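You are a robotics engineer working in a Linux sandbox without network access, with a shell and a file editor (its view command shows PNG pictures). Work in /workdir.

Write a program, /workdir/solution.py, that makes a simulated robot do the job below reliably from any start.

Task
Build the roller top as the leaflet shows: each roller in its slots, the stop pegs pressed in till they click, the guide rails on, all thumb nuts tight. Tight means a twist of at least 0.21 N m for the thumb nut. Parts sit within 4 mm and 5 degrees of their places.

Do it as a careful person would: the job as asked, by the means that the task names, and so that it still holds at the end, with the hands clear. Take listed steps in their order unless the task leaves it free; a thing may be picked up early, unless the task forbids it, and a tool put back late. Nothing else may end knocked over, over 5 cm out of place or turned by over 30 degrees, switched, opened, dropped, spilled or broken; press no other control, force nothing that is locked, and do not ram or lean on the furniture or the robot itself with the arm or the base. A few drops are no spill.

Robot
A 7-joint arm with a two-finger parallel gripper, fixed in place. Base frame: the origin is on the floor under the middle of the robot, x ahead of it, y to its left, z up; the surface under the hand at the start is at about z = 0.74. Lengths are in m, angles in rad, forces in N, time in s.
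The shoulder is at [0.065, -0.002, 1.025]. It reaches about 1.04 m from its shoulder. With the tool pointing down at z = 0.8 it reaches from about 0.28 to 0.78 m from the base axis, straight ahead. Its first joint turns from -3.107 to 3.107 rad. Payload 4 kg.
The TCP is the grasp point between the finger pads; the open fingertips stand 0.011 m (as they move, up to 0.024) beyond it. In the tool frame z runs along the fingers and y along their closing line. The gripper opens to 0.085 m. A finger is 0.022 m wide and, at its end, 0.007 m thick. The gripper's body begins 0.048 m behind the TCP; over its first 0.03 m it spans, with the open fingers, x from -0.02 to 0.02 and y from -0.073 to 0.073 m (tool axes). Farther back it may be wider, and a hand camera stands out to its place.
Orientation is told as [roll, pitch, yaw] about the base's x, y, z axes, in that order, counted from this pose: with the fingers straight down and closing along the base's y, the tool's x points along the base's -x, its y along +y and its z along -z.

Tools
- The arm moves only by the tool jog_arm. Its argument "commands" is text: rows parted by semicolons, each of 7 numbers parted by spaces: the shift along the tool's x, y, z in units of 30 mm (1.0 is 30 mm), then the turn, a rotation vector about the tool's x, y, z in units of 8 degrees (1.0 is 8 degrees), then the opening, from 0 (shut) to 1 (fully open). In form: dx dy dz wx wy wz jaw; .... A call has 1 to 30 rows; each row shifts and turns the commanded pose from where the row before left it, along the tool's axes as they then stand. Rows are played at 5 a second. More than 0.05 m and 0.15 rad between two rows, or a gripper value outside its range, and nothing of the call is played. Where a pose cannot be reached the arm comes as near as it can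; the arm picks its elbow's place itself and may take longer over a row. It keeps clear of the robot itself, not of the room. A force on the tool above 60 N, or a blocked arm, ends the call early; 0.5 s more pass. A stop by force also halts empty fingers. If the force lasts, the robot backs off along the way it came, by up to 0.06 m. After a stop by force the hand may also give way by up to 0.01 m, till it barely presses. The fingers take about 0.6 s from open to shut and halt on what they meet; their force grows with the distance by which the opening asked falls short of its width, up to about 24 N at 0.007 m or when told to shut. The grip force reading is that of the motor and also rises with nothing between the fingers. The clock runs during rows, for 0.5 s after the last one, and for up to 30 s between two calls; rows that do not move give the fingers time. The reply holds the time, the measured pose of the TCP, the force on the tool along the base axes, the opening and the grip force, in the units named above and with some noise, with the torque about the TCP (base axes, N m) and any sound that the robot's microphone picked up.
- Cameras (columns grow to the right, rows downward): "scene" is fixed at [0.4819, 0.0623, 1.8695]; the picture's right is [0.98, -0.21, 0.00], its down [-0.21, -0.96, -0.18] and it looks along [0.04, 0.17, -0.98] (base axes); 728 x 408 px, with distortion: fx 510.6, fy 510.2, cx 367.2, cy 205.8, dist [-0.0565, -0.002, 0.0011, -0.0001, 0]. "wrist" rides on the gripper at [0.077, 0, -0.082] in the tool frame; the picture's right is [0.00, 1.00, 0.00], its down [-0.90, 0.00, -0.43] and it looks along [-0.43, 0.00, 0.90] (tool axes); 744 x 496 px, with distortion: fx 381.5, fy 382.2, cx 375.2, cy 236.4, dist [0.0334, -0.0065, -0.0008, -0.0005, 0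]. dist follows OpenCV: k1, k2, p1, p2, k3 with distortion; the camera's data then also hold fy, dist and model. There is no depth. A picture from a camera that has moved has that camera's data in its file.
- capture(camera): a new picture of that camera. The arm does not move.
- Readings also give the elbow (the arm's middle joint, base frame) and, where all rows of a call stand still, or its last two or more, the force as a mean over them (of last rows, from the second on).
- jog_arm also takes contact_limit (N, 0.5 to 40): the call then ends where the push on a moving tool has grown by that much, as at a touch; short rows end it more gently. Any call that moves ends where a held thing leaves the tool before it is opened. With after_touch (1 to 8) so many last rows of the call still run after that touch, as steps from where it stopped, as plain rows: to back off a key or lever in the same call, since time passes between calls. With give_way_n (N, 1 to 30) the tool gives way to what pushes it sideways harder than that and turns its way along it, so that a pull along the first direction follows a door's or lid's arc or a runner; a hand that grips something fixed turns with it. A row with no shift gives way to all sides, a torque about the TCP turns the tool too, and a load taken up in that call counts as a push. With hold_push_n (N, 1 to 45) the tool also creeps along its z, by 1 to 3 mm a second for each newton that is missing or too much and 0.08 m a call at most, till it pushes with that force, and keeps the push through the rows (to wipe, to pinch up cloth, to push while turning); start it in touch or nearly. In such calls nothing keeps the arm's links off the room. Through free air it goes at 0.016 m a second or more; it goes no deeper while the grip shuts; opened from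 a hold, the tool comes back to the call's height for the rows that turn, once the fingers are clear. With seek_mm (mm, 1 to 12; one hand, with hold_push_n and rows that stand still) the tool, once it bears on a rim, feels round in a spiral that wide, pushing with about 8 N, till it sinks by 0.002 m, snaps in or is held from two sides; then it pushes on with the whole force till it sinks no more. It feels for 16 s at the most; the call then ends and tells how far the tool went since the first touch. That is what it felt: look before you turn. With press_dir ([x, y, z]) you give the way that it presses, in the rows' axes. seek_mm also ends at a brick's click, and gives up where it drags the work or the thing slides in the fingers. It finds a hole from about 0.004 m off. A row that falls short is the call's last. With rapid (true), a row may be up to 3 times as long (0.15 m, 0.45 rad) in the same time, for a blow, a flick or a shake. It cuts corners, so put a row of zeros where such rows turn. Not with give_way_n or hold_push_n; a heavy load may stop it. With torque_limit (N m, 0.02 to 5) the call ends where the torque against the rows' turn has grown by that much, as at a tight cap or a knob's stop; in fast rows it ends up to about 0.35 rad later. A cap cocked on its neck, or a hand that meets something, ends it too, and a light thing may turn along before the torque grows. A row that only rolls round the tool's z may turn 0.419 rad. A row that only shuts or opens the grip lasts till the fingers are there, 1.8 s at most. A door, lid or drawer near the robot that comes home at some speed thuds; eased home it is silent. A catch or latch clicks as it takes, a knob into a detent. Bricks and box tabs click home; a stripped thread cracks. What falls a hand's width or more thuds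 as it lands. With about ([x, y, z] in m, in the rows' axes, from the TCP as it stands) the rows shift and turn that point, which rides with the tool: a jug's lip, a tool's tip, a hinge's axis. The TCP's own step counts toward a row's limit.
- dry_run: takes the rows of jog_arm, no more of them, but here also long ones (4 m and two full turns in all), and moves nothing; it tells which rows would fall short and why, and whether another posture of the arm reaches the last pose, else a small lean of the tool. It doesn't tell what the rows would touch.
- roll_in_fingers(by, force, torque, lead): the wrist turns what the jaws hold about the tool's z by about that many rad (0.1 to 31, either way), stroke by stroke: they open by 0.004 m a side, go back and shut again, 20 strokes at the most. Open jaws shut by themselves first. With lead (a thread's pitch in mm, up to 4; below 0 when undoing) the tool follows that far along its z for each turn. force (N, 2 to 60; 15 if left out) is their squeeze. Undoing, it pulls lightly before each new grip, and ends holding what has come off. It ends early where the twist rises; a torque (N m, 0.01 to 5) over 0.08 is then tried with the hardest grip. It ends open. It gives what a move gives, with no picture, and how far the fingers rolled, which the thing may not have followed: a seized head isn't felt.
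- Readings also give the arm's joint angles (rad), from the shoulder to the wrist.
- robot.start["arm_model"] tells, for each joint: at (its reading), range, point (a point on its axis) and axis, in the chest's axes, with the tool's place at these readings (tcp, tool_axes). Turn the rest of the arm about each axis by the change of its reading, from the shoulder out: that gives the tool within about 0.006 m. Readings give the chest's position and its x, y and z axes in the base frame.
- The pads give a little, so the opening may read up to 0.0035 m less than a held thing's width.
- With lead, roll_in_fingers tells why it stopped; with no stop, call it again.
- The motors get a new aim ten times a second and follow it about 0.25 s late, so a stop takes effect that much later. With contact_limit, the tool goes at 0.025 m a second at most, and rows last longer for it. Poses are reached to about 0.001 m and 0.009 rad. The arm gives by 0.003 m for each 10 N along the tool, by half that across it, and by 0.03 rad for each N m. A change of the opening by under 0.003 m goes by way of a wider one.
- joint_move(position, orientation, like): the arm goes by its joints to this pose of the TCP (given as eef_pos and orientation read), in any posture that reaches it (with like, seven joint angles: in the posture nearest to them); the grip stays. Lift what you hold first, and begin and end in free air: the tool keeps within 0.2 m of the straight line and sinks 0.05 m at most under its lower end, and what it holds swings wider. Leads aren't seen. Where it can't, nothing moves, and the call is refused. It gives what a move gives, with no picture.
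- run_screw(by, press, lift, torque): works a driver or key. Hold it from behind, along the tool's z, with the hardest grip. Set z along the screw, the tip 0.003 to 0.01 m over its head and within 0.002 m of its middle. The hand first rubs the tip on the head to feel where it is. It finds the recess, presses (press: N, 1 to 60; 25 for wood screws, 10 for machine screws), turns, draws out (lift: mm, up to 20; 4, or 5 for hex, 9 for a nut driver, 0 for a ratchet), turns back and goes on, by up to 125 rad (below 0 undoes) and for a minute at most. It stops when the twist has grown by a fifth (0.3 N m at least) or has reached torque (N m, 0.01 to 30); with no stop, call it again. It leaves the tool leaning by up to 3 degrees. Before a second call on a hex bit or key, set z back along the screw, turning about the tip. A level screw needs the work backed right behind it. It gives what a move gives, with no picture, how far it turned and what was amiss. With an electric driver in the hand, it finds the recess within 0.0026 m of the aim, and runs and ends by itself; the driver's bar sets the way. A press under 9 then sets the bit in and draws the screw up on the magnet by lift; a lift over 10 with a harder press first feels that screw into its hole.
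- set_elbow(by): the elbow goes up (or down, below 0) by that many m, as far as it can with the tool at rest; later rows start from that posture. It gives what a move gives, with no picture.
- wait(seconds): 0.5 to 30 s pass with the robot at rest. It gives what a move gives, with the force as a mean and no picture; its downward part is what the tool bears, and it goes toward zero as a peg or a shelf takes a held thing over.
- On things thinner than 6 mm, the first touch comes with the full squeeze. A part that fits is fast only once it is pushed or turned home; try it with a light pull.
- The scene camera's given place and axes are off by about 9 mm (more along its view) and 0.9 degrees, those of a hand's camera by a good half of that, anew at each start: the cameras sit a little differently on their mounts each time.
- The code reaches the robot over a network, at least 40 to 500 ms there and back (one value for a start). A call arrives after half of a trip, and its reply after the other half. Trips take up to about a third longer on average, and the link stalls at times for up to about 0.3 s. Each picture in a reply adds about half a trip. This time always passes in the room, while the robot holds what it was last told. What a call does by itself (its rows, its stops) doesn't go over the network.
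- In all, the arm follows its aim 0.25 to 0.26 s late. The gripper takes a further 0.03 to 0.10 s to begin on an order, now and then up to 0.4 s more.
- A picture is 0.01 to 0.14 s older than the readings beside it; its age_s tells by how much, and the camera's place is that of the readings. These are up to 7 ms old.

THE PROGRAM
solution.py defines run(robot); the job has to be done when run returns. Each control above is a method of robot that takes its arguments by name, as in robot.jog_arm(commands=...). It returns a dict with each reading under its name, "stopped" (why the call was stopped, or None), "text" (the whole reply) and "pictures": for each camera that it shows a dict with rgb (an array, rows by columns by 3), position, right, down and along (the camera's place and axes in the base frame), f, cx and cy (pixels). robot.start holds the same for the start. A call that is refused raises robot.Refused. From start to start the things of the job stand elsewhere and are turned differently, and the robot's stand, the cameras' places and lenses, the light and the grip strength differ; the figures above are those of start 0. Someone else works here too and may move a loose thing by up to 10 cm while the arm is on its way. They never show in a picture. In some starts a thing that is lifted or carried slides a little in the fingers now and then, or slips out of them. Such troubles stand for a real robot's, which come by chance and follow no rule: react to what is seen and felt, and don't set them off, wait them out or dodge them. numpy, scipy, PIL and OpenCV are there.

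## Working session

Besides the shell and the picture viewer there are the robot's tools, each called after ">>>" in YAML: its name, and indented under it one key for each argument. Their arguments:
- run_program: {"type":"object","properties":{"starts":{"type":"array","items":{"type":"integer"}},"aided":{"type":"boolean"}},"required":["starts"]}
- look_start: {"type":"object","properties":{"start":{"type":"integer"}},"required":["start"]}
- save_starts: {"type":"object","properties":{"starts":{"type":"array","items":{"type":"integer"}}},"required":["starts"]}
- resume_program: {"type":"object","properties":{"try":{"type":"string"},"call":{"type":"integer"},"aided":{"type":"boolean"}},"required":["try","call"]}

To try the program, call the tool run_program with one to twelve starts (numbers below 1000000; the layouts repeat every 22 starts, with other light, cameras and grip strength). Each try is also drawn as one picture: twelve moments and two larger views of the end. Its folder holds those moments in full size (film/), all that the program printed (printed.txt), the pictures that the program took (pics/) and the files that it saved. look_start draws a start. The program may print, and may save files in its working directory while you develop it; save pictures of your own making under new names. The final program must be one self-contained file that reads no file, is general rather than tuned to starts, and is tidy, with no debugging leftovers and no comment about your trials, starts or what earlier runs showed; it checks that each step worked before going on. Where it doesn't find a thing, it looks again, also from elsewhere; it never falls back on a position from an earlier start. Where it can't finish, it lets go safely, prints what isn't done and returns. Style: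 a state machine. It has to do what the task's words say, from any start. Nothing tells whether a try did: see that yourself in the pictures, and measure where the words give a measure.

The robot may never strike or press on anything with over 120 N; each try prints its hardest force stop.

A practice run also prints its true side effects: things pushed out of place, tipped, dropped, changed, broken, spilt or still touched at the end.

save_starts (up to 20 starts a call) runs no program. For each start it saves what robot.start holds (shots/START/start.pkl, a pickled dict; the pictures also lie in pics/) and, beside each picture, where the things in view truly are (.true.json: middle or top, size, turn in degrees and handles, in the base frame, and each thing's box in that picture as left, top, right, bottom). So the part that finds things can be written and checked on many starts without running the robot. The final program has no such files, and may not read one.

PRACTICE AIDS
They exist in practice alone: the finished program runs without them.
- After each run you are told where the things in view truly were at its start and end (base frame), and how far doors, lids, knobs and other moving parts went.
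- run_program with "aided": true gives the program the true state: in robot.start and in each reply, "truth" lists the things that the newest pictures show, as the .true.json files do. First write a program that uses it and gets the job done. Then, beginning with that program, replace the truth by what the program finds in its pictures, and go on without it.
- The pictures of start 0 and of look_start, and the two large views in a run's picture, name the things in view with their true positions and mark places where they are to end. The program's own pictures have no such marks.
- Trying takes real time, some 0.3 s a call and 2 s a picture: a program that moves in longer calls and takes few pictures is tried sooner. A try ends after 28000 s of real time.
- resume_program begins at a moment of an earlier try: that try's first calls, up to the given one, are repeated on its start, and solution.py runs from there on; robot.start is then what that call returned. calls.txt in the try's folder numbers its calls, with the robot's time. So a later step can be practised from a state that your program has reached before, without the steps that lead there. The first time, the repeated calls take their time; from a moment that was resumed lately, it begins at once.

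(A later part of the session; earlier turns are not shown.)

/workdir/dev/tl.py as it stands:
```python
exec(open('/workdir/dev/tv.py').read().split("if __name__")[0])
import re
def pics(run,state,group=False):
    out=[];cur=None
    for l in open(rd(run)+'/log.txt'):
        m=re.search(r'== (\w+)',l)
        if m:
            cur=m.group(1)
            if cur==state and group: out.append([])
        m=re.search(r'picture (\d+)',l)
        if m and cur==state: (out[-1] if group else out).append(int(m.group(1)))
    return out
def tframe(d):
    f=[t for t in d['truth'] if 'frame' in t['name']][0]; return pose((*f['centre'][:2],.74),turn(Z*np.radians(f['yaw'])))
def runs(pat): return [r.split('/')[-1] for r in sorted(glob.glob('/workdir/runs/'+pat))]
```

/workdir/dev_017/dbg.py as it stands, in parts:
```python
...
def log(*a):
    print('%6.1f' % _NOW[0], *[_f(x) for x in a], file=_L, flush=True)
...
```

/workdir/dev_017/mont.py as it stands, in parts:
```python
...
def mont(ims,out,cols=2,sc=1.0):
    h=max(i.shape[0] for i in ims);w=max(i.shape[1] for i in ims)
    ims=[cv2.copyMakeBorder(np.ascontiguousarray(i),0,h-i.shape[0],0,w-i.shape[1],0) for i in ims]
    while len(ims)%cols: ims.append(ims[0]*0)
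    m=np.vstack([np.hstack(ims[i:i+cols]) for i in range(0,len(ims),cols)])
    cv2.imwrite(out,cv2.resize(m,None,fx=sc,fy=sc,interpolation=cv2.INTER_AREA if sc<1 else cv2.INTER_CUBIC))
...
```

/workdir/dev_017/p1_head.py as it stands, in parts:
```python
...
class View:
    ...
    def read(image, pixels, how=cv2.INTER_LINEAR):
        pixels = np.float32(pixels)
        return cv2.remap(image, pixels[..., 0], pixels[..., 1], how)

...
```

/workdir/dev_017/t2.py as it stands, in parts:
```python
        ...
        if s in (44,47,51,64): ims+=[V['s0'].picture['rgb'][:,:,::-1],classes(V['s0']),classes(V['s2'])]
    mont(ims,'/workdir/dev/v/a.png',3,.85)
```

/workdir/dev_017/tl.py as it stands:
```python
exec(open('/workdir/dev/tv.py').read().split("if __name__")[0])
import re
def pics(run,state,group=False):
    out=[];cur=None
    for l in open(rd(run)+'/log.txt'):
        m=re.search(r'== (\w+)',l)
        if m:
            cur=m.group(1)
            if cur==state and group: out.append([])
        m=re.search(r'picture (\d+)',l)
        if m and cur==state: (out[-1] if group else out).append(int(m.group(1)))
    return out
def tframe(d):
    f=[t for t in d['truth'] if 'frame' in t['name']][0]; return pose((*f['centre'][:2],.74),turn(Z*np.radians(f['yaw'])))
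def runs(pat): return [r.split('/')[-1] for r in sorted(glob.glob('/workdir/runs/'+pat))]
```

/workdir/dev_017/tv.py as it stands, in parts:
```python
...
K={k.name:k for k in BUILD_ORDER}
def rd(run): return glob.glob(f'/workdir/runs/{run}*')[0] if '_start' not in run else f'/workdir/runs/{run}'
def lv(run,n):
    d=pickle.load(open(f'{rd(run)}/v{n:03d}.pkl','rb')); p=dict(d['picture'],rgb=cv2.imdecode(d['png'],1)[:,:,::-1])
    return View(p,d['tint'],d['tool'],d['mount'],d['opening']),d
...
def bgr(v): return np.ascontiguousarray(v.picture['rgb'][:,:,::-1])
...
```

>>> run_program:
  starts: [150,151,152,153,154,155,156,157,158,159,160,161]
  aided: true

```text
start 150: the program ran to its end; ended at 191 s after 94 calls; force stops 0; side effects: none; picture: runs/018_start150/film.png
truly, at the start (base frame, m): roller frame middle [0.591, 0.268, 0.77], turned -45.0 degrees; plain roller middle [0.349, 0.6, 0.76], turned -56.0 degrees; plain roller middle [0.417, 0.5, 0.76], turned -56.0 degrees; plain roller middle [0.764, 0.118, 0.76], turned -49.0 degrees; brake roller middle [0.451, 0.451, 0.76], turned -56.0 degrees; plain roller middle [0.842, 0.027, 0.76], turned -49.0 degrees; plain roller middle [0.383, 0.55, 0.76], turned -56.0 degrees; brake roller middle [0.803, 0.073, 0.76], turned -49.0 degrees; guide rail middle [0.39, 0.165, 0.748], turned 131.0 degrees; guide rail middle [0.445, 0.244, 0.748], turned -45.0 degrees; thumb nut middle [0.244, 0.382, 0.748], turned 49.0 degrees; thumb nut middle [0.231, 0.466, 0.748], turned -178.0 degrees; thumb nut middle [0.2, 0.35, 0.748], turned 120.0 degrees; thumb nut middle [0.181, 0.424, 0.748], turned 1.0 degrees; stop peg middle [0.736, -0.023, 0.765], turned -21.0 degrees; stop peg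 middle [0.684, -0.161, 0.765], turned -123.0 degrees
truly, at the end (base frame, m): roller frame middle [0.591, 0.268, 0.77], turned -45.0 degrees; plain roller middle [0.349, 0.6, 0.76], turned -56.0 degrees; plain roller middle [0.417, 0.5, 0.76], turned -56.0 degrees; plain roller middle [0.553, 0.317, 0.777], turned -47.0 degrees; brake roller middle [0.68, 0.189, 0.777], turned -50.0 degrees; plain roller middle [0.641, 0.219, 0.764], turned -45.0 degrees; plain roller middle [0.383, 0.55, 0.76], turned -56.0 degrees; brake roller middle [0.579, 0.281, 0.764], turned -45.0 degrees; guide rail middle [0.39, 0.165, 0.748], turned 131.0 degrees; guide rail middle [0.445, 0.244, 0.748], turned -45.0 degrees; thumb nut middle [0.244, 0.382, 0.748], turned 49.0 degrees; thumb nut middle [0.231, 0.466, 0.748], turned -178.0 degrees; thumb nut middle [0.2, 0.35, 0.748], turned 120.0 degrees; thumb nut middle [0.181, 0.424, 0.748], turned 1.0 degrees; stop peg middle [0.736, -0.023, 0.765], turned -21.0 degrees; stop peg middle [0.684, -0.161, 0.765], turned -123.0 degrees
PICK: the arm did not get there
RECOVER: the arm did not get there
RECOVER: the arm did not get there
RECOVER: the arm did not get there
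RECOVER: the arm did not get there
RECOVER: the arm did not get there
RECOVER: the arm did not get there
RECOVER: the arm did not get there
RECOVER: the arm did not get there
RECOVER: the arm did not get there
RECOVER: the arm did not get there
RECOVER: the arm did not get there
RECOVER: the arm did not get there
RECOVER: the arm did not get there
Not done: the plain roller for slot 1, the plain roller for slot 3, the plain roller for slot 5, the stop peg for the left hole, the guide rail for the left wall, the thumb nut for the front left stud, the thumb nut for the rear left stud, the stop peg for the right hole, the guide rail for the right wall, the thumb nut for the front right stud, the thumb nut for the rear right stud

start 151: the program ran to its end; ended at 422 s after 182 calls; force stops 0; side effects: none; picture: runs/018_start151/film.png
truly, at the start (base frame, m): roller frame middle [0.502, 0.4, 0.77], turned 132.0 degrees; plain roller middle [0.176, 0.644, 0.76], turned -45.0 degrees; plain roller middle [0.261, 0.56, 0.76], turned -45.0 degrees; plain roller middle [0.684, 0.206, 0.76], turned -69.0 degrees; brake roller middle [0.303, 0.517, 0.76], turned -45.0 degrees; plain roller middle [0.727, 0.094, 0.76], turned -69.0 degrees; plain roller middle [0.218, 0.602, 0.76], turned -45.0 degrees; brake roller middle [0.705, 0.15, 0.76], turned -69.0 degrees; guide rail middle [0.331, 0.331, 0.748], turned -47.0 degrees; guide rail middle [0.252, 0.235, 0.748], turned 134.0 degrees; thumb nut middle [0.094, 0.564, 0.748], turned -4.0 degrees; thumb nut middle [0.101, 0.467, 0.748], turned 57.0 degrees; thumb nut middle [0.279, 0.304, 0.748], turned -150.0 degrees; thumb nut middle [0.424, 0.154, 0.748], turned 6.0 degrees; stop peg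 middle [0.496, 0.115, 0.765], turned 123.0 degrees; stop peg middle [0.46, 0.094, 0.765], turned 38.0 degrees
truly, at the end (base frame, m): roller frame middle [0.502, 0.4, 0.77], turned 132.0 degrees; plain roller middle [0.485, 0.419, 0.764], turned -48.0 degrees; plain roller middle [0.334, 0.593, 0.759], turned 147.0 degrees; plain roller middle [0.683, 0.204, 0.76], turned -68.0 degrees; brake roller middle [0.392, 0.495, 0.784], turned -49.0 degrees; plain roller middle [0.601, 0.288, 0.764], turned -48.0 degrees; plain roller middle [0.543, 0.354, 0.764], turned -48.0 degrees; brake roller middle [0.514, 0.387, 0.764], turned -48.0 degrees; guide rail middle [0.331, 0.331, 0.748], turned -47.0 degrees; guide rail middle [0.252, 0.235, 0.748], turned 134.0 degrees; thumb nut middle [0.094, 0.564, 0.748], turned -4.0 degrees; thumb nut middle [0.101, 0.467, 0.748], turned 57.0 degrees; thumb nut middle [0.279, 0.304, 0.748], turned -150.0 degrees; thumb nut middle [0.424, 0.154, 0.748], turned 6.0 degrees; stop peg middle [0.455, 0.453, 0.757], turned -162.0 degrees; stop peg middle [0.397, 0.462, 0.757], turned 102.0 degrees
ALIGN: the arm did not get there
CHOOSE: no stop peg is found within reach
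Not done: the stop peg for the left hole, the guide rail for the left wall, the thumb nut for the front left stud, the thumb nut for the rear left stud, the guide rail for the right wall, the thumb nut for the front right stud, the thumb nut for the rear right stud

start 152: the program ran to its end; ended at 378 s after 173 calls; force stops 0; side effects: none; picture: runs/018_start152/film.png
truly, at the start (base frame, m): roller frame middle [0.548, 0.352, 0.77], turned -50.0 degrees; plain roller middle [0.272, 0.679, 0.76], turned -44.0 degrees; plain roller middle [0.359, 0.595, 0.76], turned -44.0 degrees; plain roller middle [0.701, 0.185, 0.76], turned -52.0 degrees; brake roller middle [0.402, 0.554, 0.76], turned -44.0 degrees; plain roller middle [0.775, 0.09, 0.76], turned -52.0 degrees; plain roller middle [0.315, 0.637, 0.76], turned -44.0 degrees; brake roller middle [0.738, 0.138, 0.76], turned -52.0 degrees; guide rail middle [0.436, 0.185, 0.748], turned -39.0 degrees; guide rail middle [0.458, 0.256, 0.748], turned -47.0 degrees; thumb nut middle [0.168, 0.383, 0.748], turned -66.0 degrees; thumb nut middle [0.291, 0.399, 0.748], turned -12.0 degrees; thumb nut middle [0.123, 0.49, 0.748], turned 53.0 degrees; thumb nut middle [0.303, 0.492, 0.748], turned 163.0 degrees; stop peg middle [0.867, 0.21, 0.765], turned -87.0 degrees; stop peg middle [0.72, -0.029, 0.765], turned 59.0 degrees
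truly, at the end (base frame, m): roller frame middle [0.548, 0.352, 0.77], turned -50.0 degrees; plain roller middle [0.42, 0.516, 0.754], turned 130.0 degrees; plain roller middle [0.356, 0.595, 0.76], turned -44.0 degrees; plain roller middle [0.697, 0.186, 0.76], turned -52.0 degrees; brake roller middle [0.51, 0.439, 0.777], turned 5.0 degrees; plain roller middle [0.592, 0.298, 0.764], turned -50.0 degrees; plain roller middle [0.471, 0.446, 0.778], turned 130.0 degrees; brake roller middle [0.535, 0.365, 0.764], turned -50.0 degrees; guide rail middle [0.436, 0.185, 0.748], turned -39.0 degrees; guide rail middle [0.458, 0.256, 0.748], turned -47.0 degrees; thumb nut middle [0.168, 0.383, 0.748], turned -66.0 degrees; thumb nut middle [0.291, 0.399, 0.748], turned -12.0 degrees; thumb nut middle [0.123, 0.49, 0.748], turned 53.0 degrees; thumb nut middle [0.303, 0.492, 0.748], turned 163.0 degrees; stop peg middle [0.72, -0.029, 0.765], turned 59.0 degrees; roller rest middle [0.336, 0.617, 0.745], turned -44.0 degrees
PLACE: the arm did not get there
ALIGN: the arm did not get there
PLACE: the hand has met something
PLACE: the hand has met something
PLACE: the hand has met something
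ALIGN: the arm did not get there
PLACE: the hand has met something
PLACE: the hand has met something
PLACE: the hand has met something
ALIGN: the arm did not get there
PLACE: the hand has met something
Not done: the plain roller for slot 3, the plain roller for slot 5, the stop peg for the left hole, the guide rail for the left wall, the thumb nut for the front left stud, the thumb nut for the rear left stud, the stop peg for the right hole, the guide rail for the right wall, the thumb nut for the front right stud, the thumb nut for the rear right stud

start 153: the program ran to its end; ended at 282 s after 136 calls; force stops 0; side effects: none; picture: runs/018_start153/film.png
truly, at the start (base frame, m): roller frame middle [0.585, 0.336, 0.77], turned -43.0 degrees; plain roller middle [0.299, 0.636, 0.76], turned -38.0 degrees; plain roller middle [0.393, 0.562, 0.76], turned -38.0 degrees; plain roller middle [0.782, 0.159, 0.76], turned -43.0 degrees; brake roller middle [0.441, 0.526, 0.76], turned -38.0 degrees; plain roller middle [0.87, 0.078, 0.76], turned -43.0 degrees; plain roller middle [0.346, 0.599, 0.76], turned -38.0 degrees; brake roller middle [0.826, 0.119, 0.76], turned -43.0 degrees; guide rail middle [0.411, 0.224, 0.748], turned -45.0 degrees; guide rail middle [0.494, 0.263, 0.748], turned -46.0 degrees; thumb nut middle [0.322, 0.411, 0.748], turned 63.0 degrees; thumb nut middle [0.244, 0.358, 0.748], turned -107.0 degrees; thumb nut middle [0.12, 0.495, 0.748], turned 40.0 degrees; thumb nut middle [0.249, 0.479, 0.748], turned 128.0 degrees; stop peg middle [0.462, 0.226, 0.765], turned -60.0 degrees; stop peg middle [0.693, 0.06, 0.765], turned -145.0 degrees
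truly, at the end (base frame, m): roller frame middle [0.585, 0.336, 0.77], turned -43.0 degrees; plain roller middle [0.476, 0.44, 0.764], turned -43.0 degrees; plain roller middle [0.457, 0.5, 0.754], turned 140.0 degrees; plain roller middle [0.606, 0.344, 0.776], turned -50.0 degrees; brake roller middle [0.675, 0.259, 0.777], turned -18.0 degrees; plain roller middle [0.636, 0.287, 0.764], turned -44.0 degrees; plain roller middle [0.54, 0.379, 0.764], turned -43.0 degrees; brake roller middle [0.573, 0.348, 0.764], turned -43.0 degrees; guide rail middle [0.411, 0.224, 0.748], turned -45.0 degrees; guide rail middle [0.494, 0.263, 0.748], turned -46.0 degrees; thumb nut middle [0.322, 0.411, 0.748], turned 63.0 degrees; thumb nut middle [0.244, 0.358, 0.748], turned -107.0 degrees; thumb nut middle [0.12, 0.495, 0.748], turned 40.0 degrees; thumb nut middle [0.249, 0.479, 0.748], turned 128.0 degrees; stop peg middle [0.462, 0.226, 0.765], turned -60.0 degrees; stop peg middle [0.693, 0.06, 0.765], turned -145.0 degrees
ALIGN: the arm did not get there
RECOVER: the arm did not get there
RECOVER: the arm did not get there
RECOVER: the arm did not get there
RECOVER: the arm did not get there
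RECOVER: the arm did not get there
RECOVER: the arm did not get there
RECOVER: the arm did not get there
RECOVER: the arm did not get there
RECOVER: the arm did not get there
RECOVER: the arm did not get there
RECOVER: the arm did not get there
RECOVER: the arm did not get there
RECOVER: the arm did not get there
Not done: the plain roller for slot 5, the stop peg for the left hole, the guide rail for the left wall, the thumb nut for the front left stud, the thumb nut for the rear left stud, the stop peg for the right hole, the guide rail for the right wall, the thumb nut for the front right stud, the thumb nut for the rear right stud

start 154: the program ran to its end; ended at 451 s after 194 calls; force stops 0; side effects: none; picture: runs/018_start154/film.png
truly, at the start (base frame, m): roller frame middle [0.637, 0.32, 0.77], turned -38.0 degrees; plain roller middle [0.317, 0.574, 0.76], turned -45.0 degrees; plain roller middle [0.402, 0.489, 0.76], turned -45.0 degrees; plain roller middle [0.814, 0.149, 0.76], turned -29.0 degrees; brake roller middle [0.444, 0.446, 0.76], turned -45.0 degrees; plain roller middle [0.919, 0.091, 0.76], turned -29.0 degrees; plain roller middle [0.36, 0.531, 0.76], turned -45.0 degrees; brake roller middle [0.867, 0.12, 0.76], turned -29.0 degrees; guide rail middle [0.506, 0.128, 0.748], turned -43.0 degrees; guide rail middle [0.549, 0.169, 0.748], turned -44.0 degrees; thumb nut middle [0.234, 0.454, 0.748], turned 50.0 degrees; thumb nut middle [0.266, 0.598, 0.748], turned 110.0 degrees; thumb nut middle [0.274, 0.401, 0.748], turned 167.0 degrees; thumb nut middle [0.172, 0.414, 0.748], turned 137.0 degrees; stop peg middle [0.452, 0.107, 0.765], turned 168.0 degrees; stop peg middle [0.78, -0.03, 0.765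], turned 2.0 degrees
truly, at the end (base frame, m): roller frame middle [0.637, 0.32, 0.77], turned -38.0 degrees; plain roller middle [0.518, 0.411, 0.764], turned -38.0 degrees; plain roller middle [0.426, 0.474, 0.76], turned -45.0 degrees; plain roller middle [0.559, 0.402, 0.774], turned -37.0 degrees; brake roller middle [0.479, 0.434, 0.754], turned -44.0 degrees; plain roller middle [0.693, 0.278, 0.764], turned -38.0 degrees; plain roller middle [0.587, 0.357, 0.764], turned -38.0 degrees; brake roller middle [0.624, 0.332, 0.764], turned -38.0 degrees; guide rail middle [0.506, 0.128, 0.748], turned -43.0 degrees; guide rail middle [0.631, 0.301, 0.786], turned -31.0 degrees; thumb nut middle [0.234, 0.454, 0.748], turned 50.0 degrees; thumb nut middle [0.266, 0.598, 0.748], turned 110.0 degrees; thumb nut middle [0.274, 0.401, 0.748], turned 167.0 degrees; thumb nut middle [0.172, 0.414, 0.748], turned 137.0 degrees; stop peg middle [0.451, 0.107, 0.765], turned 161.0 degrees; stop peg middle [0.718, 0.116, 0.75], turned 46.0 degrees
truly, parts that move: teal gift box inner wall turns from 90 (shut) to 0 (open) degrees: -0 at the start, -0 to -0 on the way, -0 at the end; teal gift box wall top turns from 90 (shut) to 0 (open) degrees: -0 at the start, -0 to -0 on the way, -0 at the end
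PICK: the arm did not get there
ALIGN: the arm did not get there
RECOVER: the arm did not get there
RECOVER: the arm did not get there
RECOVER: the arm did not get there
RECOVER: the arm did not get there
RECOVER: the arm did not get there
RECOVER: the arm did not get there
RECOVER: the arm did not get there
RECOVER: the arm did not get there
RECOVER: the arm did not get there
RECOVER: the arm did not get there
RECOVER: the arm did not get there
RECOVER: the arm did not get there
RECOVER: the arm did not get there
Not done: the guide rail for the left wall, the thumb nut for the front left stud, the thumb nut for the rear left stud, the guide rail for the right wall, the thumb nut for the front right stud, the thumb nut for the rear right stud

start 155: the program ran to its end; ended at 190 s after 100 calls; force stops 0; side effects: none; picture: runs/018_start155/film.png
truly, at the start (base frame, m): roller frame middle [0.461, -0.448, 0.77], turned -132.0 degrees; plain roller middle [0.77, -0.146, 0.76], turned -133.0 degrees; plain roller middle [0.688, -0.234, 0.76], turned -133.0 degrees; plain roller middle [0.244, -0.595, 0.76], turned -124.0 degrees; brake roller middle [0.647, -0.278, 0.76], turned -133.0 degrees; plain roller middle [0.177, -0.694, 0.76], turned -124.0 degrees; plain roller middle [0.729, -0.19, 0.76], turned -133.0 degrees; brake roller middle [0.211, -0.645, 0.76], turned -124.0 degrees; guide rail middle [0.324, -0.296, 0.748], turned -135.0 degrees; guide rail middle [0.356, -0.345, 0.748], turned -134.0 degrees; thumb nut middle [0.499, -0.176, 0.748], turned 100.0 degrees; thumb nut middle [0.626, -0.07, 0.748], turned -105.0 degrees; thumb nut middle [0.504, -0.053, 0.748], turned -28.0 degrees; thumb nut middle [0.583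, -0.17, 0.748], turned 73.0 degrees; stop peg middle [0.147, -0.434, 0.765], turned 43.0 degrees; stop peg middle [0.307, -0.748, 0.765], turned -31.0 degrees
truly, at the end (base frame, m): roller frame middle [0.461, -0.448, 0.77], turned -132.0 degrees; plain roller middle [0.562, -0.337, 0.764], turned -132.0 degrees; plain roller middle [0.688, -0.234, 0.76], turned -133.0 degrees; plain roller middle [0.242, -0.597, 0.76], turned -124.0 degrees; brake roller middle [0.53, -0.424, 0.778], turned 56.0 degrees; plain roller middle [0.137, -0.727, 0.758], turned 177.0 degrees; plain roller middle [0.729, -0.19, 0.76], turned -133.0 degrees; brake roller middle [0.473, -0.433, 0.764], turned -132.0 degrees; guide rail middle [0.324, -0.296, 0.748], turned -135.0 degrees; guide rail middle [0.356, -0.345, 0.748], turned -134.0 degrees; thumb nut middle [0.499, -0.176, 0.748], turned 100.0 degrees; thumb nut middle [0.626, -0.07, 0.748], turned -105.0 degrees; thumb nut middle [0.504, -0.053, 0.748], turned -28.0 degrees; thumb nut middle [0.583, -0.17, 0.748], turned 73.0 degrees; stop peg middle [0.147, -0.434, 0.765], turned 43.0 degrees; stop peg middle [0.307, -0.748, 0.765], turned -31.0 degrees
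PICK: the arm did not get there
RECOVER: the arm did not get there
RECOVER: the arm did not get there
RECOVER: the arm did not get there
RECOVER: the arm did not get there
RECOVER: the arm did not get there
RECOVER: the arm did not get there
RECOVER: the arm did not get there
RECOVER: the arm did not get there
RECOVER: the arm did not get there
RECOVER: the arm did not get there
RECOVER: the arm did not get there
RECOVER: the arm did not get there
RECOVER: the arm did not get there
Not done: the plain roller for slot 2, the plain roller for slot 3, the plain roller for slot 5, the stop peg for the left hole, the guide rail for the left wall, the thumb nut for the front left stud, the thumb nut for the rear left stud, the stop peg for the right hole, the guide rail for the right wall, the thumb nut for the front right stud, the thumb nut for the rear right stud

start 156: the program ran to its end; ended at 472 s after 214 calls; force stops 0; side effects: none; picture: runs/018_start156/film.png
truly, at the start (base frame, m): roller frame middle [0.567, 0.22, 0.77], turned -47.0 degrees; plain roller middle [0.264, 0.564, 0.76], turned -43.0 degrees; plain roller middle [0.353, 0.482, 0.76], turned -43.0 degrees; plain roller middle [0.749, 0.099, 0.76], turned -45.0 degrees; brake roller middle [0.397, 0.442, 0.76], turned -43.0 degrees; plain roller middle [0.834, 0.014, 0.76], turned -45.0 degrees; plain roller middle [0.309, 0.523, 0.76], turned -43.0 degrees; brake roller middle [0.792, 0.057, 0.76], turned -45.0 degrees; guide rail middle [0.387, 0.161, 0.748], turned -36.0 degrees; guide rail middle [0.478, 0.153, 0.748], turned -45.0 degrees; thumb nut middle [0.299, 0.349, 0.748], turned 100.0 degrees; thumb nut middle [0.183, 0.428, 0.748], turned 126.0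 degrees; thumb nut middle [0.099, 0.372, 0.748], turned 47.0 degrees; thumb nut middle [0.253, 0.38, 0.748], turned 134.0 degrees; stop peg middle [0.757, -0.123, 0.765], turned 140.0 degrees; stop peg middle [0.759, -0.064, 0.765], turned 164.0 degrees
truly, at the end (base frame, m): roller frame middle [0.567, 0.22, 0.77], turned -47.0 degrees; plain roller middle [0.464, 0.329, 0.764], turned -47.0 degrees; plain roller middle [0.351, 0.484, 0.76], turned -42.0 degrees; plain roller middle [0.497, 0.3, 0.775], turned 151.0 degrees; brake roller middle [0.568, 0.277, 0.78], turned -65.0 degrees; plain roller middle [0.614, 0.169, 0.764], turned -47.0 degrees; plain roller middle [0.515, 0.277, 0.778], turned 132.0 degrees; brake roller middle [0.555, 0.233, 0.764], turned -47.0 degrees; guide rail middle [0.387, 0.161, 0.748], turned -36.0 degrees; guide rail middle [0.478, 0.153, 0.748], turned -45.0 degrees; thumb nut middle [0.299, 0.349, 0.748], turned 100.0 degrees; thumb nut middle [0.183, 0.428, 0.748], turned 126.0 degrees; thumb nut middle [0.099, 0.372, 0.748], turned 47.0 degrees; thumb nut middle [0.253, 0.38, 0.748], turned 134.0 degrees; stop peg middle [0.757, -0.123, 0.765], turned 140.0 degrees; stop peg middle [0.759, -0.064, 0.765], turned 164.0 degrees
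PLACE: the hand has met something
ALIGN: the arm did not get there
PLACE: the arm did not get there
ALIGN: the arm did not get there
PLACE: the arm did not get there
ALIGN: the arm did not get there
PLACE: the arm did not get there
ALIGN: the arm did not get there
PLACE: the arm did not get there
ALIGN: the arm did not get there
PLACE: the arm did not get there
PUT_BACK: the arm did not get there
Not done: the plain roller for slot 3, the plain roller for slot 5, the stop peg for the left hole, the guide rail for the left wall, the thumb nut for the front left stud, the thumb nut for the rear left stud, the stop peg for the right hole, the guide rail for the right wall, the thumb nut for the front right stud, the thumb nut for the rear right stud

start 157: the program ran to its end; ended at 382 s after 185 calls; force stops 0; side effects: none; picture: runs/018_start157/film.png
truly, at the start (base frame, m): roller frame middle [0.547, 0.298, 0.77], turned -46.0 degrees; plain roller middle [0.245, 0.594, 0.76], turned -26.0 degrees; plain roller middle [0.353, 0.541, 0.76], turned -26.0 degrees; plain roller middle [0.771, 0.139, 0.76], turned -47.0 degrees; brake roller middle [0.407, 0.515, 0.76], turned -26.0 degrees; plain roller middle [0.853, 0.051, 0.76], turned -47.0 degrees; plain roller middle [0.299, 0.567, 0.76], turned -26.0 degrees; brake roller middle [0.812, 0.095, 0.76], turned -47.0 degrees; guide rail middle [0.457, 0.039, 0.748], turned -44.0 degrees; guide rail middle [0.333, 0.274, 0.748], turned 140.0 degrees; thumb nut middle [0.319, 0.37, 0.748], turned -62.0 degrees; thumb nut middle [0.172, 0.487, 0.748], turned -19.0 degrees; thumb nut middle [0.133, 0.435, 0.748], turned -38.0 degrees; thumb nut middle [0.221, 0.461, 0.748], turned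 -147.0 degrees; stop peg middle [0.464, 0.128, 0.765], turned -44.0 degrees; stop peg middle [0.649, 0.103, 0.765], turned -130.0 degrees
truly, at the end (base frame, m): roller frame middle [0.547, 0.298, 0.77], turned -46.0 degrees; plain roller middle [0.441, 0.406, 0.764], turned -46.0 degrees; plain roller middle [0.564, 0.279, 0.764], turned -46.0 degrees; plain roller middle [0.697, 0.231, 0.787], turned -83.0 degrees; brake roller middle [0.518, 0.403, 0.784], turned 19.0 degrees; plain roller middle [0.596, 0.248, 0.764], turned -46.0 degrees; plain roller middle [0.503, 0.342, 0.764], turned 134.0 degrees; brake roller middle [0.534, 0.311, 0.764], turned -46.0 degrees; guide rail middle [0.457, 0.039, 0.748], turned -44.0 degrees; guide rail middle [0.333, 0.274, 0.748], turned 140.0 degrees; thumb nut middle [0.319, 0.37, 0.748], turned -62.0 degrees; thumb nut middle [0.172, 0.487, 0.748], turned -19.0 degrees; thumb nut middle [0.133, 0.435, 0.748], turned -38.0 degrees; thumb nut middle [0.221, 0.461, 0.748], turned -147.0 degrees; stop peg middle [0.541, 0.052, 0.75], turned -99.0 degrees; stop peg middle [0.644, 0.172, 0.786], turned -148.0 degrees
PLACE: the hand has met something
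ALIGN: the arm did not get there
RECOVER: the arm did not get there
CHOOSE: no stop peg is found within reach
Not done: the guide rail for the left wall, the thumb nut for the front left stud, the thumb nut for the rear left stud, the stop peg for the right hole, the guide rail for the right wall, the thumb nut for the front right stud, the thumb nut for the rear right stud

start 158: the program ran to its end; ended at 555 s after 271 calls; force stops 0; side effects: none; picture: runs/018_start158/film.png
truly, at the start (base frame, m): roller frame middle [0.531, 0.355, 0.77], turned -54.0 degrees; plain roller middle [0.265, 0.681, 0.76], turned -56.0 degrees; plain roller middle [0.332, 0.582, 0.76], turned -56.0 degrees; plain roller middle [0.706, 0.172, 0.76], turned -65.0 degrees; brake roller middle [0.366, 0.532, 0.76], turned -56.0 degrees; plain roller middle [0.757, 0.064, 0.76], turned -65.0 degrees; plain roller middle [0.299, 0.632, 0.76], turned -56.0 degrees; brake roller middle [0.732, 0.118, 0.76], turned -65.0 degrees; guide rail middle [0.344, 0.216, 0.748], turned -49.0 degrees; guide rail middle [0.361, 0.265, 0.748], turned -45.0 degrees; thumb nut middle [0.133, 0.557, 0.748], turned -82.0 degrees; thumb nut middle [0.188, 0.727, 0.748], turned -100.0 degrees; thumb nut middle [0.276, 0.411, 0.748], turned 164.0 degrees; thumb nut middle [0.097, 0.483, 0.748], turned -77.0 degrees; stop peg middle [0.493, 0.01, 0.765], turned 174.0 degrees; stop peg middle [0.83, -0.029, 0.765], turned -121.0 degrees
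truly, at the end (base frame, m): roller frame middle [0.531, 0.355, 0.77], turned -54.0 degrees; plain roller middle [0.413, 0.512, 0.754], turned -56.0 degrees; plain roller middle [0.494, 0.405, 0.764], turned -53.0 degrees; brake roller middle [0.441, 0.476, 0.764], turned 126.0 degrees; plain roller middle [0.571, 0.299, 0.764], turned -54.0 degrees; plain roller middle [0.468, 0.441, 0.764], turned -54.0 degrees; guide rail middle [0.414, 0.273, 0.748], turned -49.0 degrees; guide rail middle [0.362, 0.266, 0.748], turned -45.0 degrees; thumb nut middle [0.053, 0.51, 0.748], turned -112.0 degrees; thumb nut middle [0.534, 0.651, 0.753], turned -124.0 degrees; thumb nut middle [0.276, 0.411, 0.748], turned 164.0 degrees; thumb nut middle [0.095, 0.485, 0.748], turned -77.0 degrees; stop peg middle [0.493, 0.009, 0.765], turned 167.0 degrees; roller rest middle [0.314, 0.608, 0.745], turned -56.0 degrees; baby hairbrush middle [0.067, 0.682, 0.752], turned -135.0 degrees; teal gift box inner wall middle [-0.004, 0.761, 0.741], turned to -0.0 degrees (shut 90.0, open 0.0)
truly, parts that move: teal gift box inner wall turns from 90 (shut) to 0 (open) degrees: -0 at the start, -0 to -0 on the way, -0 at the end
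PLACE: the arm did not get there
PICK: the thumb nut is not where it was
ALIGN: the arm did not get there
RECOVER: the arm did not get there
Not done: the thumb nut for the front right stud, the thumb nut for the rear right stud

start 159: the program ran to its end; ended at 313 s after 165 calls; force stops 0; side effects: none; picture: runs/018_start159/film.png
truly, at the start (base frame, m): roller frame middle [0.565, 0.25, 0.77], turned -49.0 degrees; plain roller middle [0.223, 0.508, 0.76], turned -31.0 degrees; plain roller middle [0.326, 0.446, 0.76], turned -31.0 degrees; plain roller middle [0.79, 0.087, 0.76], turned -66.0 degrees; brake roller middle [0.378, 0.415, 0.76], turned -31.0 degrees; plain roller middle [0.838, -0.023, 0.76], turned -66.0 degrees; plain roller middle [0.275, 0.477, 0.76], turned -31.0 degrees; brake roller middle [0.814, 0.032, 0.76], turned -66.0 degrees; guide rail middle [0.402, 0.076, 0.748], turned -45.0 degrees; guide rail middle [0.402, 0.118, 0.748], turned -45.0 degrees; thumb nut middle [0.341, 0.276, 0.748], turned -3.0 degrees; thumb nut middle [0.056, 0.471, 0.748], turned 100.0 degrees; thumb nut middle [0.365, 0.054, 0.748], turned -137.0 degrees; thumb nut middle [0.415, 0.204, 0.748], turned -78.0 degrees; stop peg middle [0.779, -0.16, 0.765], turned -168.0 degrees; stop peg middle [0.658, -0.197, 0.765], turned 118.0 degrees
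truly, at the end (base frame, m): roller frame middle [0.565, 0.25, 0.77], turned -49.0 degrees; plain roller middle [0.394, 0.404, 0.76], turned 175.0 degrees; plain roller middle [0.582, 0.23, 0.764], turned -49.0 degrees; plain roller middle [0.791, 0.082, 0.76], turned -66.0 degrees; brake roller middle [0.479, 0.35, 0.776], turned -35.0 degrees; plain roller middle [0.612, 0.197, 0.764], turned -49.0 degrees; plain roller middle [0.523, 0.296, 0.764], turned -49.0 degrees; brake roller middle [0.553, 0.264, 0.764], turned -49.0 degrees; guide rail middle [0.402, 0.076, 0.748], turned -45.0 degrees; guide rail middle [0.402, 0.118, 0.748], turned -45.0 degrees; thumb nut middle [0.341, 0.276, 0.748], turned -3.0 degrees; thumb nut middle [0.056, 0.471, 0.748], turned 100.0 degrees; thumb nut middle [0.365, 0.054, 0.748], turned -137.0 degrees; thumb nut middle [0.415, 0.204, 0.748], turned -78.0 degrees; stop peg middle [0.649, 0.036, 0.75], turned -13.0 degrees; stop peg middle [0.658, -0.197, 0.765], turned 118.0 degrees
PLACE: the arm did not get there
ALIGN: the arm did not get there
ALIGN: the arm did not get there
RECOVER: the arm did not get there
RECOVER: the arm did not get there
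RECOVER: the arm did not get there
RECOVER: the arm did not get there
RECOVER: the arm did not get there
RECOVER: the arm did not get there
RECOVER: the arm did not get there
RECOVER: the arm did not get there
RECOVER: the arm did not get there
RECOVER: the arm did not get there
RECOVER: the arm did not get there
RECOVER: the arm did not get there
RECOVER: the arm did not get there
Not done: the stop peg for the left hole, the guide rail for the left wall, the thumb nut for the front left stud, the thumb nut for the rear left stud, the stop peg for the right hole, the guide rail for the right wall, the thumb nut for the front right stud, the thumb nut for the rear right stud

start 160: the program ran to its end; ended at 280 s after 149 calls; force stops 0; side effects: none; picture: runs/018_start160/film.png
truly, at the start (base frame, m): roller frame middle [0.58, 0.315, 0.77], turned -38.0 degrees; plain roller middle [0.267, 0.584, 0.76], turned -32.0 degrees; plain roller middle [0.369, 0.52, 0.76], turned -32.0 degrees; plain roller middle [0.736, 0.118, 0.76], turned -34.0 degrees; brake roller middle [0.42, 0.488, 0.76], turned -32.0 degrees; plain roller middle [0.836, 0.051, 0.76], turned -34.0 degrees; plain roller middle [0.318, 0.552, 0.76], turned -32.0 degrees; brake roller middle [0.786, 0.085, 0.76], turned -34.0 degrees; guide rail middle [0.482, 0.037, 0.748], turned -45.0 degrees; guide rail middle [0.465, 0.202, 0.748], turned -42.0 degrees; thumb nut middle [0.202, 0.469, 0.748], turned -21.0 degrees; thumb nut middle [0.209, 0.684, 0.748], turned -138.0 degrees; thumb nut middle [0.092, 0.497, 0.748], turned 155.0 degrees; thumb nut middle [0.352, 0.236, 0.748], turned -137.0 degrees; stop peg middle [0.667, 0.012, 0.765], turned 98.0 degrees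; stop peg middle [0.515, 0.078, 0.765], turned 178.0 degrees
truly, at the end (base frame, m): roller frame middle [0.58, 0.315, 0.77], turned -38.0 degrees; plain roller middle [0.462, 0.408, 0.764], turned -38.0 degrees; plain roller middle [0.56, 0.355, 0.785], turned -41.0 degrees; plain roller middle [0.743, 0.115, 0.76], turned -34.0 degrees; brake roller middle [0.452, 0.469, 0.754], turned 146.0 degrees; plain roller middle [0.636, 0.273, 0.764], turned -38.0 degrees; plain roller middle [0.53, 0.353, 0.764], turned -38.0 degrees; brake roller middle [0.565, 0.326, 0.764], turned -38.0 degrees; guide rail middle [0.482, 0.037, 0.748], turned -45.0 degrees; guide rail middle [0.465, 0.202, 0.748], turned -42.0 degrees; thumb nut middle [0.202, 0.469, 0.748], turned -21.0 degrees; thumb nut middle [0.352, 0.236, 0.748], turned -137.0 degrees; stop peg middle [0.69, 0.219, 0.791], turned 116.0 degrees; stop peg middle [0.515, 0.078, 0.765], turned 178.0 degrees; roller rest middle [0.792, 0.081, 0.745], turned -34.0 degrees; leaflet middle [0.756, 0.487, 0.873], turned -51.0 degrees
ALIGN: the arm did not get there
RECOVER: the arm did not get there
RECOVER: the arm did not get there
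RECOVER: the arm did not get there
RECOVER: the arm did not get there
RECOVER: the arm did not get there
RECOVER: the arm did not get there
RECOVER: the arm did not get there
RECOVER: the arm did not get there
RECOVER: the arm did not get there
RECOVER: the arm did not get there
RECOVER: the arm did not get there
RECOVER: the arm did not get there
RECOVER: the arm did not get there
Not done: the stop peg for the left hole, the guide rail for the left wall, the thumb nut for the front left stud, the thumb nut for the rear left stud, the stop peg for the right hole, the guide rail for the right wall, the thumb nut for the front right stud, the thumb nut for the rear right stud

start 161: the program ran to its end; ended at 224 s after 115 calls; force stops 0; side effects: none; picture: runs/018_start161/film.png
truly, at the start (base frame, m): roller frame middle [0.481, 0.283, 0.77], turned -47.0 degrees; plain roller middle [0.194, 0.627, 0.76], turned -60.0 degrees; plain roller middle [0.254, 0.523, 0.76], turned -60.0 degrees; plain roller middle [0.67, 0.152, 0.76], turned -46.0 degrees; brake roller middle [0.284, 0.471, 0.76], turned -60.0 degrees; plain roller middle [0.754, 0.066, 0.76], turned -46.0 degrees; plain roller middle [0.224, 0.575, 0.76], turned -60.0 degrees; brake roller middle [0.712, 0.109, 0.76], turned -46.0 degrees; guide rail middle [0.332, 0.166, 0.748], turned 132.0 degrees; guide rail middle [0.37, 0.19, 0.748], turned -45.0 degrees; thumb nut middle [0.074, 0.486, 0.748], turned -78.0 degrees; thumb nut middle [0.193, 0.373, 0.748], turned 87.0 degrees; thumb nut middle [0.112, 0.431, 0.748], turned 47.0 degrees; thumb nut middle [0.197, 0.225, 0.748], turned -26.0 degrees; stop peg middle [0.62, 0.043, 0.765], turned 45.0 degrees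; peg block middle [0.562, -0.032, 0.751], turned -45.0 degrees
truly, at the end (base frame, m): roller frame middle [0.481, 0.283, 0.77], turned -47.0 degrees; plain roller middle [0.367, 0.403, 0.778], turned -47.0 degrees; plain roller middle [0.253, 0.524, 0.76], turned -60.0 degrees; plain roller middle [0.408, 0.36, 0.764], turned -47.0 degrees; brake roller middle [0.468, 0.335, 0.777], turned -55.0 degrees; plain roller middle [0.528, 0.232, 0.764], turned -47.0 degrees; plain roller middle [0.223, 0.576, 0.76], turned -60.0 degrees; brake roller middle [0.468, 0.295, 0.764], turned -47.0 degrees; guide rail middle [0.332, 0.166, 0.748], turned 132.0 degrees; guide rail middle [0.37, 0.19, 0.748], turned -45.0 degrees; thumb nut middle [0.074, 0.486, 0.748], turned -78.0 degrees; thumb nut middle [0.193, 0.373, 0.748], turned 87.0 degrees; thumb nut middle [0.112, 0.431, 0.748], turned 47.0 degrees; thumb nut middle [0.197, 0.225, 0.748], turned -26.0 degrees; stop peg middle [0.698, -0.101, 0.765], turned -20.0 degrees; stop peg middle [0.62, 0.043, 0.765], turned 45.0 degrees
PICK: the arm did not get there
RECOVER: the arm did not get there
RECOVER: the arm did not get there
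SURVEY: the arm did not get there
RECOVER: the arm did not get there
RECOVER: the arm did not get there
RECOVER: the arm did not get there
RECOVER: the arm did not get there
RECOVER: the arm did not get there
RECOVER: the arm did not get there
RECOVER: the arm did not get there
RECOVER: the arm did not get there
RECOVER: the arm did not get there
RECOVER: the arm did not get there
Not done: the plain roller for slot 3, the plain roller for slot 5, the stop peg for the left hole, the guide rail for the left wall, the thumb nut for the front left stud, the thumb nut for the rear left stud, the stop peg for the right hole, the guide rail for the right wall, the thumb nut for the front right stud, the thumb nut for the rear right stud
```

```bash
cd /workdir && grep -n -m1 -B24 -A14 "TROUBLE" runs/018_start150/log.txt | sed 's/  */ /g' | cut -c1-230
```

```text
137- 162.9 . [0.5426 0.3208 0.9533] e [-0.3 0.2 0.3 6.40 0.1 6.90] F [0 -0.2 0] T [-0.01 0 0] o 0.0852 0 
138- 162.9 picture 23
139- 167.9 . [0.4543 0.2936 0.9343] e [0.5 -0.2 0.6 -1.20 5.30 1.60] F [0 -0.1 0.3] T [-0.04 -0.01 0.01] o 0.0852 0.1 
140- 167.9 picture 24
141- 172.7 . [0.5048 0.3723 0.9528] e [-0 0.7 -0.2 4.70 1.80 1.60] F [0.4 0.2 0.2] T [0.04 0.02 -0.03] o 0.0852 0.1 
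142- 172.7 picture 25
143- 172.7 LANDED (([0.349 0.6 0.76] -56.00 90) ([0.417 0.5 0.76] -56.00 90) ([0.553 0.317 0.777] -47.00 100) ([0.641 0.219 0.764] -45.00 90) ([0.383 0.55 0.76] -56.00 90) ([0.349 0.6 0.76] -56.00 90) ([0.417 0.5 0.76] -56.00 90) 
144- 172.7 == CHOOSE None
145- 172.7 job plain roller slot 1 0.5661 [1.12 0.666 0.7764 -0.5233 -0 -0] 0.046 [0.721 0.5653 0.7757 0.0688 -0 -0]
146- 172.7 == PICK (plain roller slot 1)
147- 178.3 . [0.3641 0.5865 0.8644] e [14.90 -13.50 8.00 2.60 -6.80 93.20] F [-0.5 -0.6 0.2] T [0.04 -0.02 -0.01] o 0.0465 0.1 
148- 178.3 time_s: 178.3
149-eef_pos: [0.3641, 0.5865, 0.8644]
150-orientation: [0.002, 0.007, -2.45]
151-ft_force: [-0.5, -0.6, 0.2]
152-wrist_torque: [0.04, -0.02, -0.01]
153-opening: 0.0465
154-grasp_force: 0.1
155-joint angles: [1.48, 1.311, 1.569, 0.85, 1.772, -1.733, -3.065]
156-elbow: [0.107, 0.4058, 1.1268]
157-out of reach, approached as far as the arm can: row 17 (row 17: joint 7 at its end (1 is at the shoulder); short by 0.003 m and 0.017 rad)
158-joints allow a turn about the tool's z of: [0.0, -6.283]
159-chest position: [0.0001, 0.0, 1.0249]
160-chest axes: [[1.0, 0.0001, 0.0], [-0.0001, 1.0, 0.0], [0.0, 0.0, 1.0]]
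161: 178.3 TROUBLE the arm did not get there
162- 178.3 == RECOVER (plain roller slot 1)
163- 179.4 . [0.3629 0.5859 0.8828] e [-1.00 -0.5 -16.60 2.20 0.5 8.00] F [0.1 0.2 -0.1] T [0.01 -0.02 -0.04] o 0.0465 0.1 
164- 179.4 time_s: 179.4
165-eef_pos: [0.3629, 0.5859, 0.8828]
166-orientation: [0.0, 0.008, -2.442]
167-ft_force: [0.1, 0.2, -0.1]
168-wrist_torque: [0.01, -0.02, -0.04]
169-opening: 0.0465
170-grasp_force: 0.1
171-joint angles: [1.475, 1.33, 1.7, 0.831, 1.663, -1.817, -3.06]
172-elbow: [0.113, 0.4074, 1.1196]
173-out of reach, approached as far as the arm can: row 2 (row 2: joint 7 at its end (1 is at the shoulder); short by 0.005 m and 0.0 rad)
174-joints allow a turn about the tool's z of: [0.0, -6.109]
175-chest position: [0.0001, 0.0, 1.0249]
```

```bash
cd /workdir && sed -n 128,136p runs/018_start150/log.txt | sed 's/  */ /g' | cut -c1-200; for s in 151 152 153 154 155 156 157 158 159 160 161; do echo "--- $s"; awk '/TROUBLE the arm did not/ {exit} /joint angles|out of reach|DROPPED|elbow|->|unfolded/ {a[n++]=$0} END {for(i=(n>5?n-5:0);i<n;i++) print a[i]}' runs/018_start$s/log.txt | sed 's/  */ /g' | cut -c1-200; done
```

```text
 148.7 . [0.7633 0.118 0.8024] e [-0.2 -0.8 -0.4 -6.80 3.40 -6.20] F [0.3 0.2 -0.2] T [0.01 -0.01 -0.02] o 0.0463 0 
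 148.7 picture 22
 148.7 part 0.6477 57 [-0.1198 -0.047 0.2687 -0 -0 -0.9495] (true-est [0.7 0.3 0.6] -49.00 90)
 151.2 . {'contact_limit': 6} [0.7636 0.1174 0.7711] e [0.3 -1.30 -0 -5.10 2.50 -4.60] F [0.6 0.4 0.1] T [-0.04 -0.01 0.01] o 0.0463 0 
 152.5 . [0.7634 0.1176 0.7712] e [0.1 -1.10 0.1 -6.40 4.10 -3.60] F [0.1 -0.1 -0.2] T [-0.04 0.03 0.01] o 0.0276 32.20 
 154.7 . {'contact_limit': 8} [0.7639 0.1174 0.8073] e [0.6 -1.30 1.20 -5.10 2.50 -4.60] F [0.4 0.1 -1.90] T [0.02 0 0.01] o 0.0276 31.20 
 154.7 == ALIGN (plain roller slot 2)
 158.4 . [0.5163 0.3404 0.8442] e [0.9 -1.40 0.5 -4.90 -2.10 -4.20] F [-0.1 -0.9 0.3] T [0 0.01 0] o 0.0344 0 
 158.4 DROPPED plain roller 0.8409 [0.5168 0.3408 0.76] [-0.1044 -0.0004 0.02]
--- 151
 293.3 elbow (0.1626 0.3201 1.27) (1.29 0.92 0.759 1.20 2.53 -1.25 -2.75)
 293.3 -> (0.218 0.2712 1.31) (1.06 0.834 0.251 1.19 2.94 -1.14 -3.00)
joint angles: [1.398, 1.424, 2.086, 1.166, 1.497, -2.053, -3.061]
elbow: [0.1457, 0.4082, 1.0812]
out of reach, approached as far as the arm can: row 8 (row 8: joint 6, 7 at its end (1 is at the shoulder); short by 0.004 m and 0.07 rad)
--- 152
 175.2 DROPPED plain roller 0.8045 [0.4529 0.4662 0.76] [-0.1485 0.0002 0.02]
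 189.6 elbow (0.3885 0.162 1.23) (0.483 1.07 -1.26 0.927 0.916 1.58 0.812)
 189.6 -> (0.2739 0.2169 1.31) (0.805 0.81 -0.154 0.949 0.012 1.36 1.25)
joint angles: [0.899, 0.915, 0.19, 1.21, -0.168, 1.025, -0.005]
elbow: [0.2741, 0.2563, 1.2793]
--- 153
 244.3 -> (0.292 0.2555 1.27) (0.838 0.955 0.367 1.15 2.81 -1.10 -2.79)
 263.3 DROPPED plain roller 0.4368 [0.5429 0.4188 0.76] [-0.0876 0.0308 0.02]
joint angles: [1.127, 1.29, 1.773, 0.922, 1.679, -1.857, -3.065]
elbow: [0.2459, 0.3616, 1.1344]
out of reach, approached as far as the arm can: row 9 (row 9: joint 7 at its end (1 is at the shoulder); short by 0.005 m and 0.105 rad)
--- 154
 108.0 DROPPED brake roller 0.2122 [0.5458 0.4032 0.76] [-0.1232 0.0097 0.02]
 155.5 elbow (0.4015 -0.1003 1.25) (-0.262 1.01 -0.703 1.71 0.307 0.026 0.599)
 155.5 -> (0.3926 -0.0511 1.28) (-0.136 0.935 -0.469 1.71 -1.07 0.169 1.88)
joint angles: [0.164, 1.122, 0.38, 0.642, -0.663, 1.243, 1.19]
elbow: [0.4333, 0.0561, 1.2023]
--- 155
 97.0 DROPPED brake roller 0.4221 [0.5108 -0.4472 0.76] [-0.0337 0.0365 0.02]
 156.3 DROPPED plain roller 0.1856 [0.2606 -0.6477 0.76] [0.2827 -0.0129 0.02]
joint angles: [-0.117, 1.361, 1.693, 0.595, 1.592, -1.798, -3.068]
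elbow: [0.4691, -0.0623, 1.1062]
out of reach, approached as far as the arm can: row 20 (row 20: joint 7 at its end (1 is at the shoulder); short by 0.019 m and 0.035 rad)
--- 156
 235.5 -> (0.2955 0.1657 1.33) (0.639 0.75 0.202 1.48 2.97 -0.932 -2.77)
 239.5 DROPPED plain roller 0.313 [0.5236 0.266 0.76] [-0.0632 -0.0002 0.02]
joint angles: [1.112, 1.353, 2.011, 1.408, 1.73, -1.96, -3.067]
elbow: [0.2551, 0.3626, 1.1089]
out of reach, approached as far as the arm can: row 12 (row 12: joint 7 at its end (1 is at the shoulder); short by 0.004 m and 0.087 rad)
--- 157
 262.8 elbow (0.3359 0.2054 1.26) (0.661 0.951 0.775 1.13 2.50 -1.29 -2.83)
 262.8 -> (0.3466 0.1456 1.29) (0.489 0.876 0.36 1.12 2.84 -1.19 -3.03)
joint angles: [0.803, 1.323, 1.862, 1.086, 1.66, -1.899, -3.061]
elbow: [0.3549, 0.2838, 1.1211]
out of reach, approached as far as the arm can: row 7 (row 7: joint 7 at its end (1 is at the shoulder); short by 0.006 m and 0.105 rad)
--- 158
 98.2 DROPPED brake roller 0.3448 [0.5015 0.4097 0.76] [-0.0613 0.009 0.02]
 111.5 elbow (0.3753 0.1256 1.27) (0.4 0.956 -0.976 0.967 0.668 1.46 0.901)
 111.5 -> (0.3181 0.1638 1.31) (0.593 0.813 -0.377 0.981 0.185 1.35 1.15)
joint angles: [0.881, 0.927, -0.047, 1.141, 0.059, 1.091, -0.309]
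elbow: [0.2745, 0.2539, 1.2771]
--- 159
 121.0 elbow (0.3958 0.0253 1.28) (0.089 0.934 -1.12 1.15 0.744 1.42 0.799)
 121.0 -> (0.3181 0.0955 1.34) (0.379 0.719 -0.335 1.16 0.134 1.26 1.18)
 164.3 DROPPED plain roller 0.167 [0.7376 0.1578 0.76] [0.1829 0.0701 0.02]
joint angles: [0.489, 0.848, -0.433, 1.433, 0.408, 0.948, -0.319]
elbow: [0.34, 0.14, 1.3031]
--- 160
 260.3 -> (0.3899 0.0497 1.28) (0.169 0.918 0.316 1.17 2.86 -1.09 -2.72)
 265.4 DROPPED stop peg 0.9384 [0.6891 0.2158 0.76] [0.1474 -0.011 0.02]
joint angles: [0.672, 1.293, 1.761, 0.768, 1.627, -1.855, -3.053]
elbow: [0.3887, 0.2438, 1.134]
out of reach, approached as far as the arm can: row 8 (row 8: joint 7 at its end (1 is at the shoulder); short by 0.002 m and 0.052 rad)
--- 161
 202.0 elbow (0.168 0.288 1.31) (1.23 0.817 0.726 1.64 2.50 -0.946 -2.65)
 202.0 -> (0.2197 0.2326 1.34) (0.983 0.731 0.293 1.63 2.88 -0.831 -2.96)
joint angles: [1.773, 1.447, 1.861, 1.271, 1.609, -1.883, -3.06]
elbow: [-0.0101, 0.413, 1.0697]
out of reach, approached as far as the arm can: row 12 (row 12: joint 7 at its end (1 is at the shoulder); short by 0.01 m and 0.017 rad)
```

```bash
cd /workdir && cat > dev/drops.py <<'E'
exec(open('/workdir/dev/tl.py').read())
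def drops(pat):
    out=[]
    for r in runs(pat):
        cur=None
        for l in open(rd(r)+'/log.txt'):
            m=re.search(r'DROPPED (\w+ \w+) (\S+) \[(.*?)\]',l)
            if m: cur=dict(run=r,kind=K[m.group(1)],point=np.array(m.group(3).split(),float),n=[])
            m=re.search(r'picture (\d+)',l)
            if m and cur: cur['n'].append(int(m.group(1)))
            if 'LANDED' in l and cur: out.append(cur); cur=None
    return out
E
python3 - <<'E'
exec(open('/workdir/dev/drops.py').read())
D=drops('018*'); ims=[]
for d in D:
    v,_=lv(d['run'],d['n'][0]); im=bgr(v)[20:400,130:610].copy(); cv2.putText(im,d['run'][-3:]+' '+d['kind'].name,(4,24),0,.8,(0,0,255),2); ims.append(im)
print(len(ims))
mont(ims[:24],'/workdir/dev/v/a.png',6,0.68)
mont(ims[24:],'/workdir/dev/v/b.png',6,0.68)
E
```

```text
41
```

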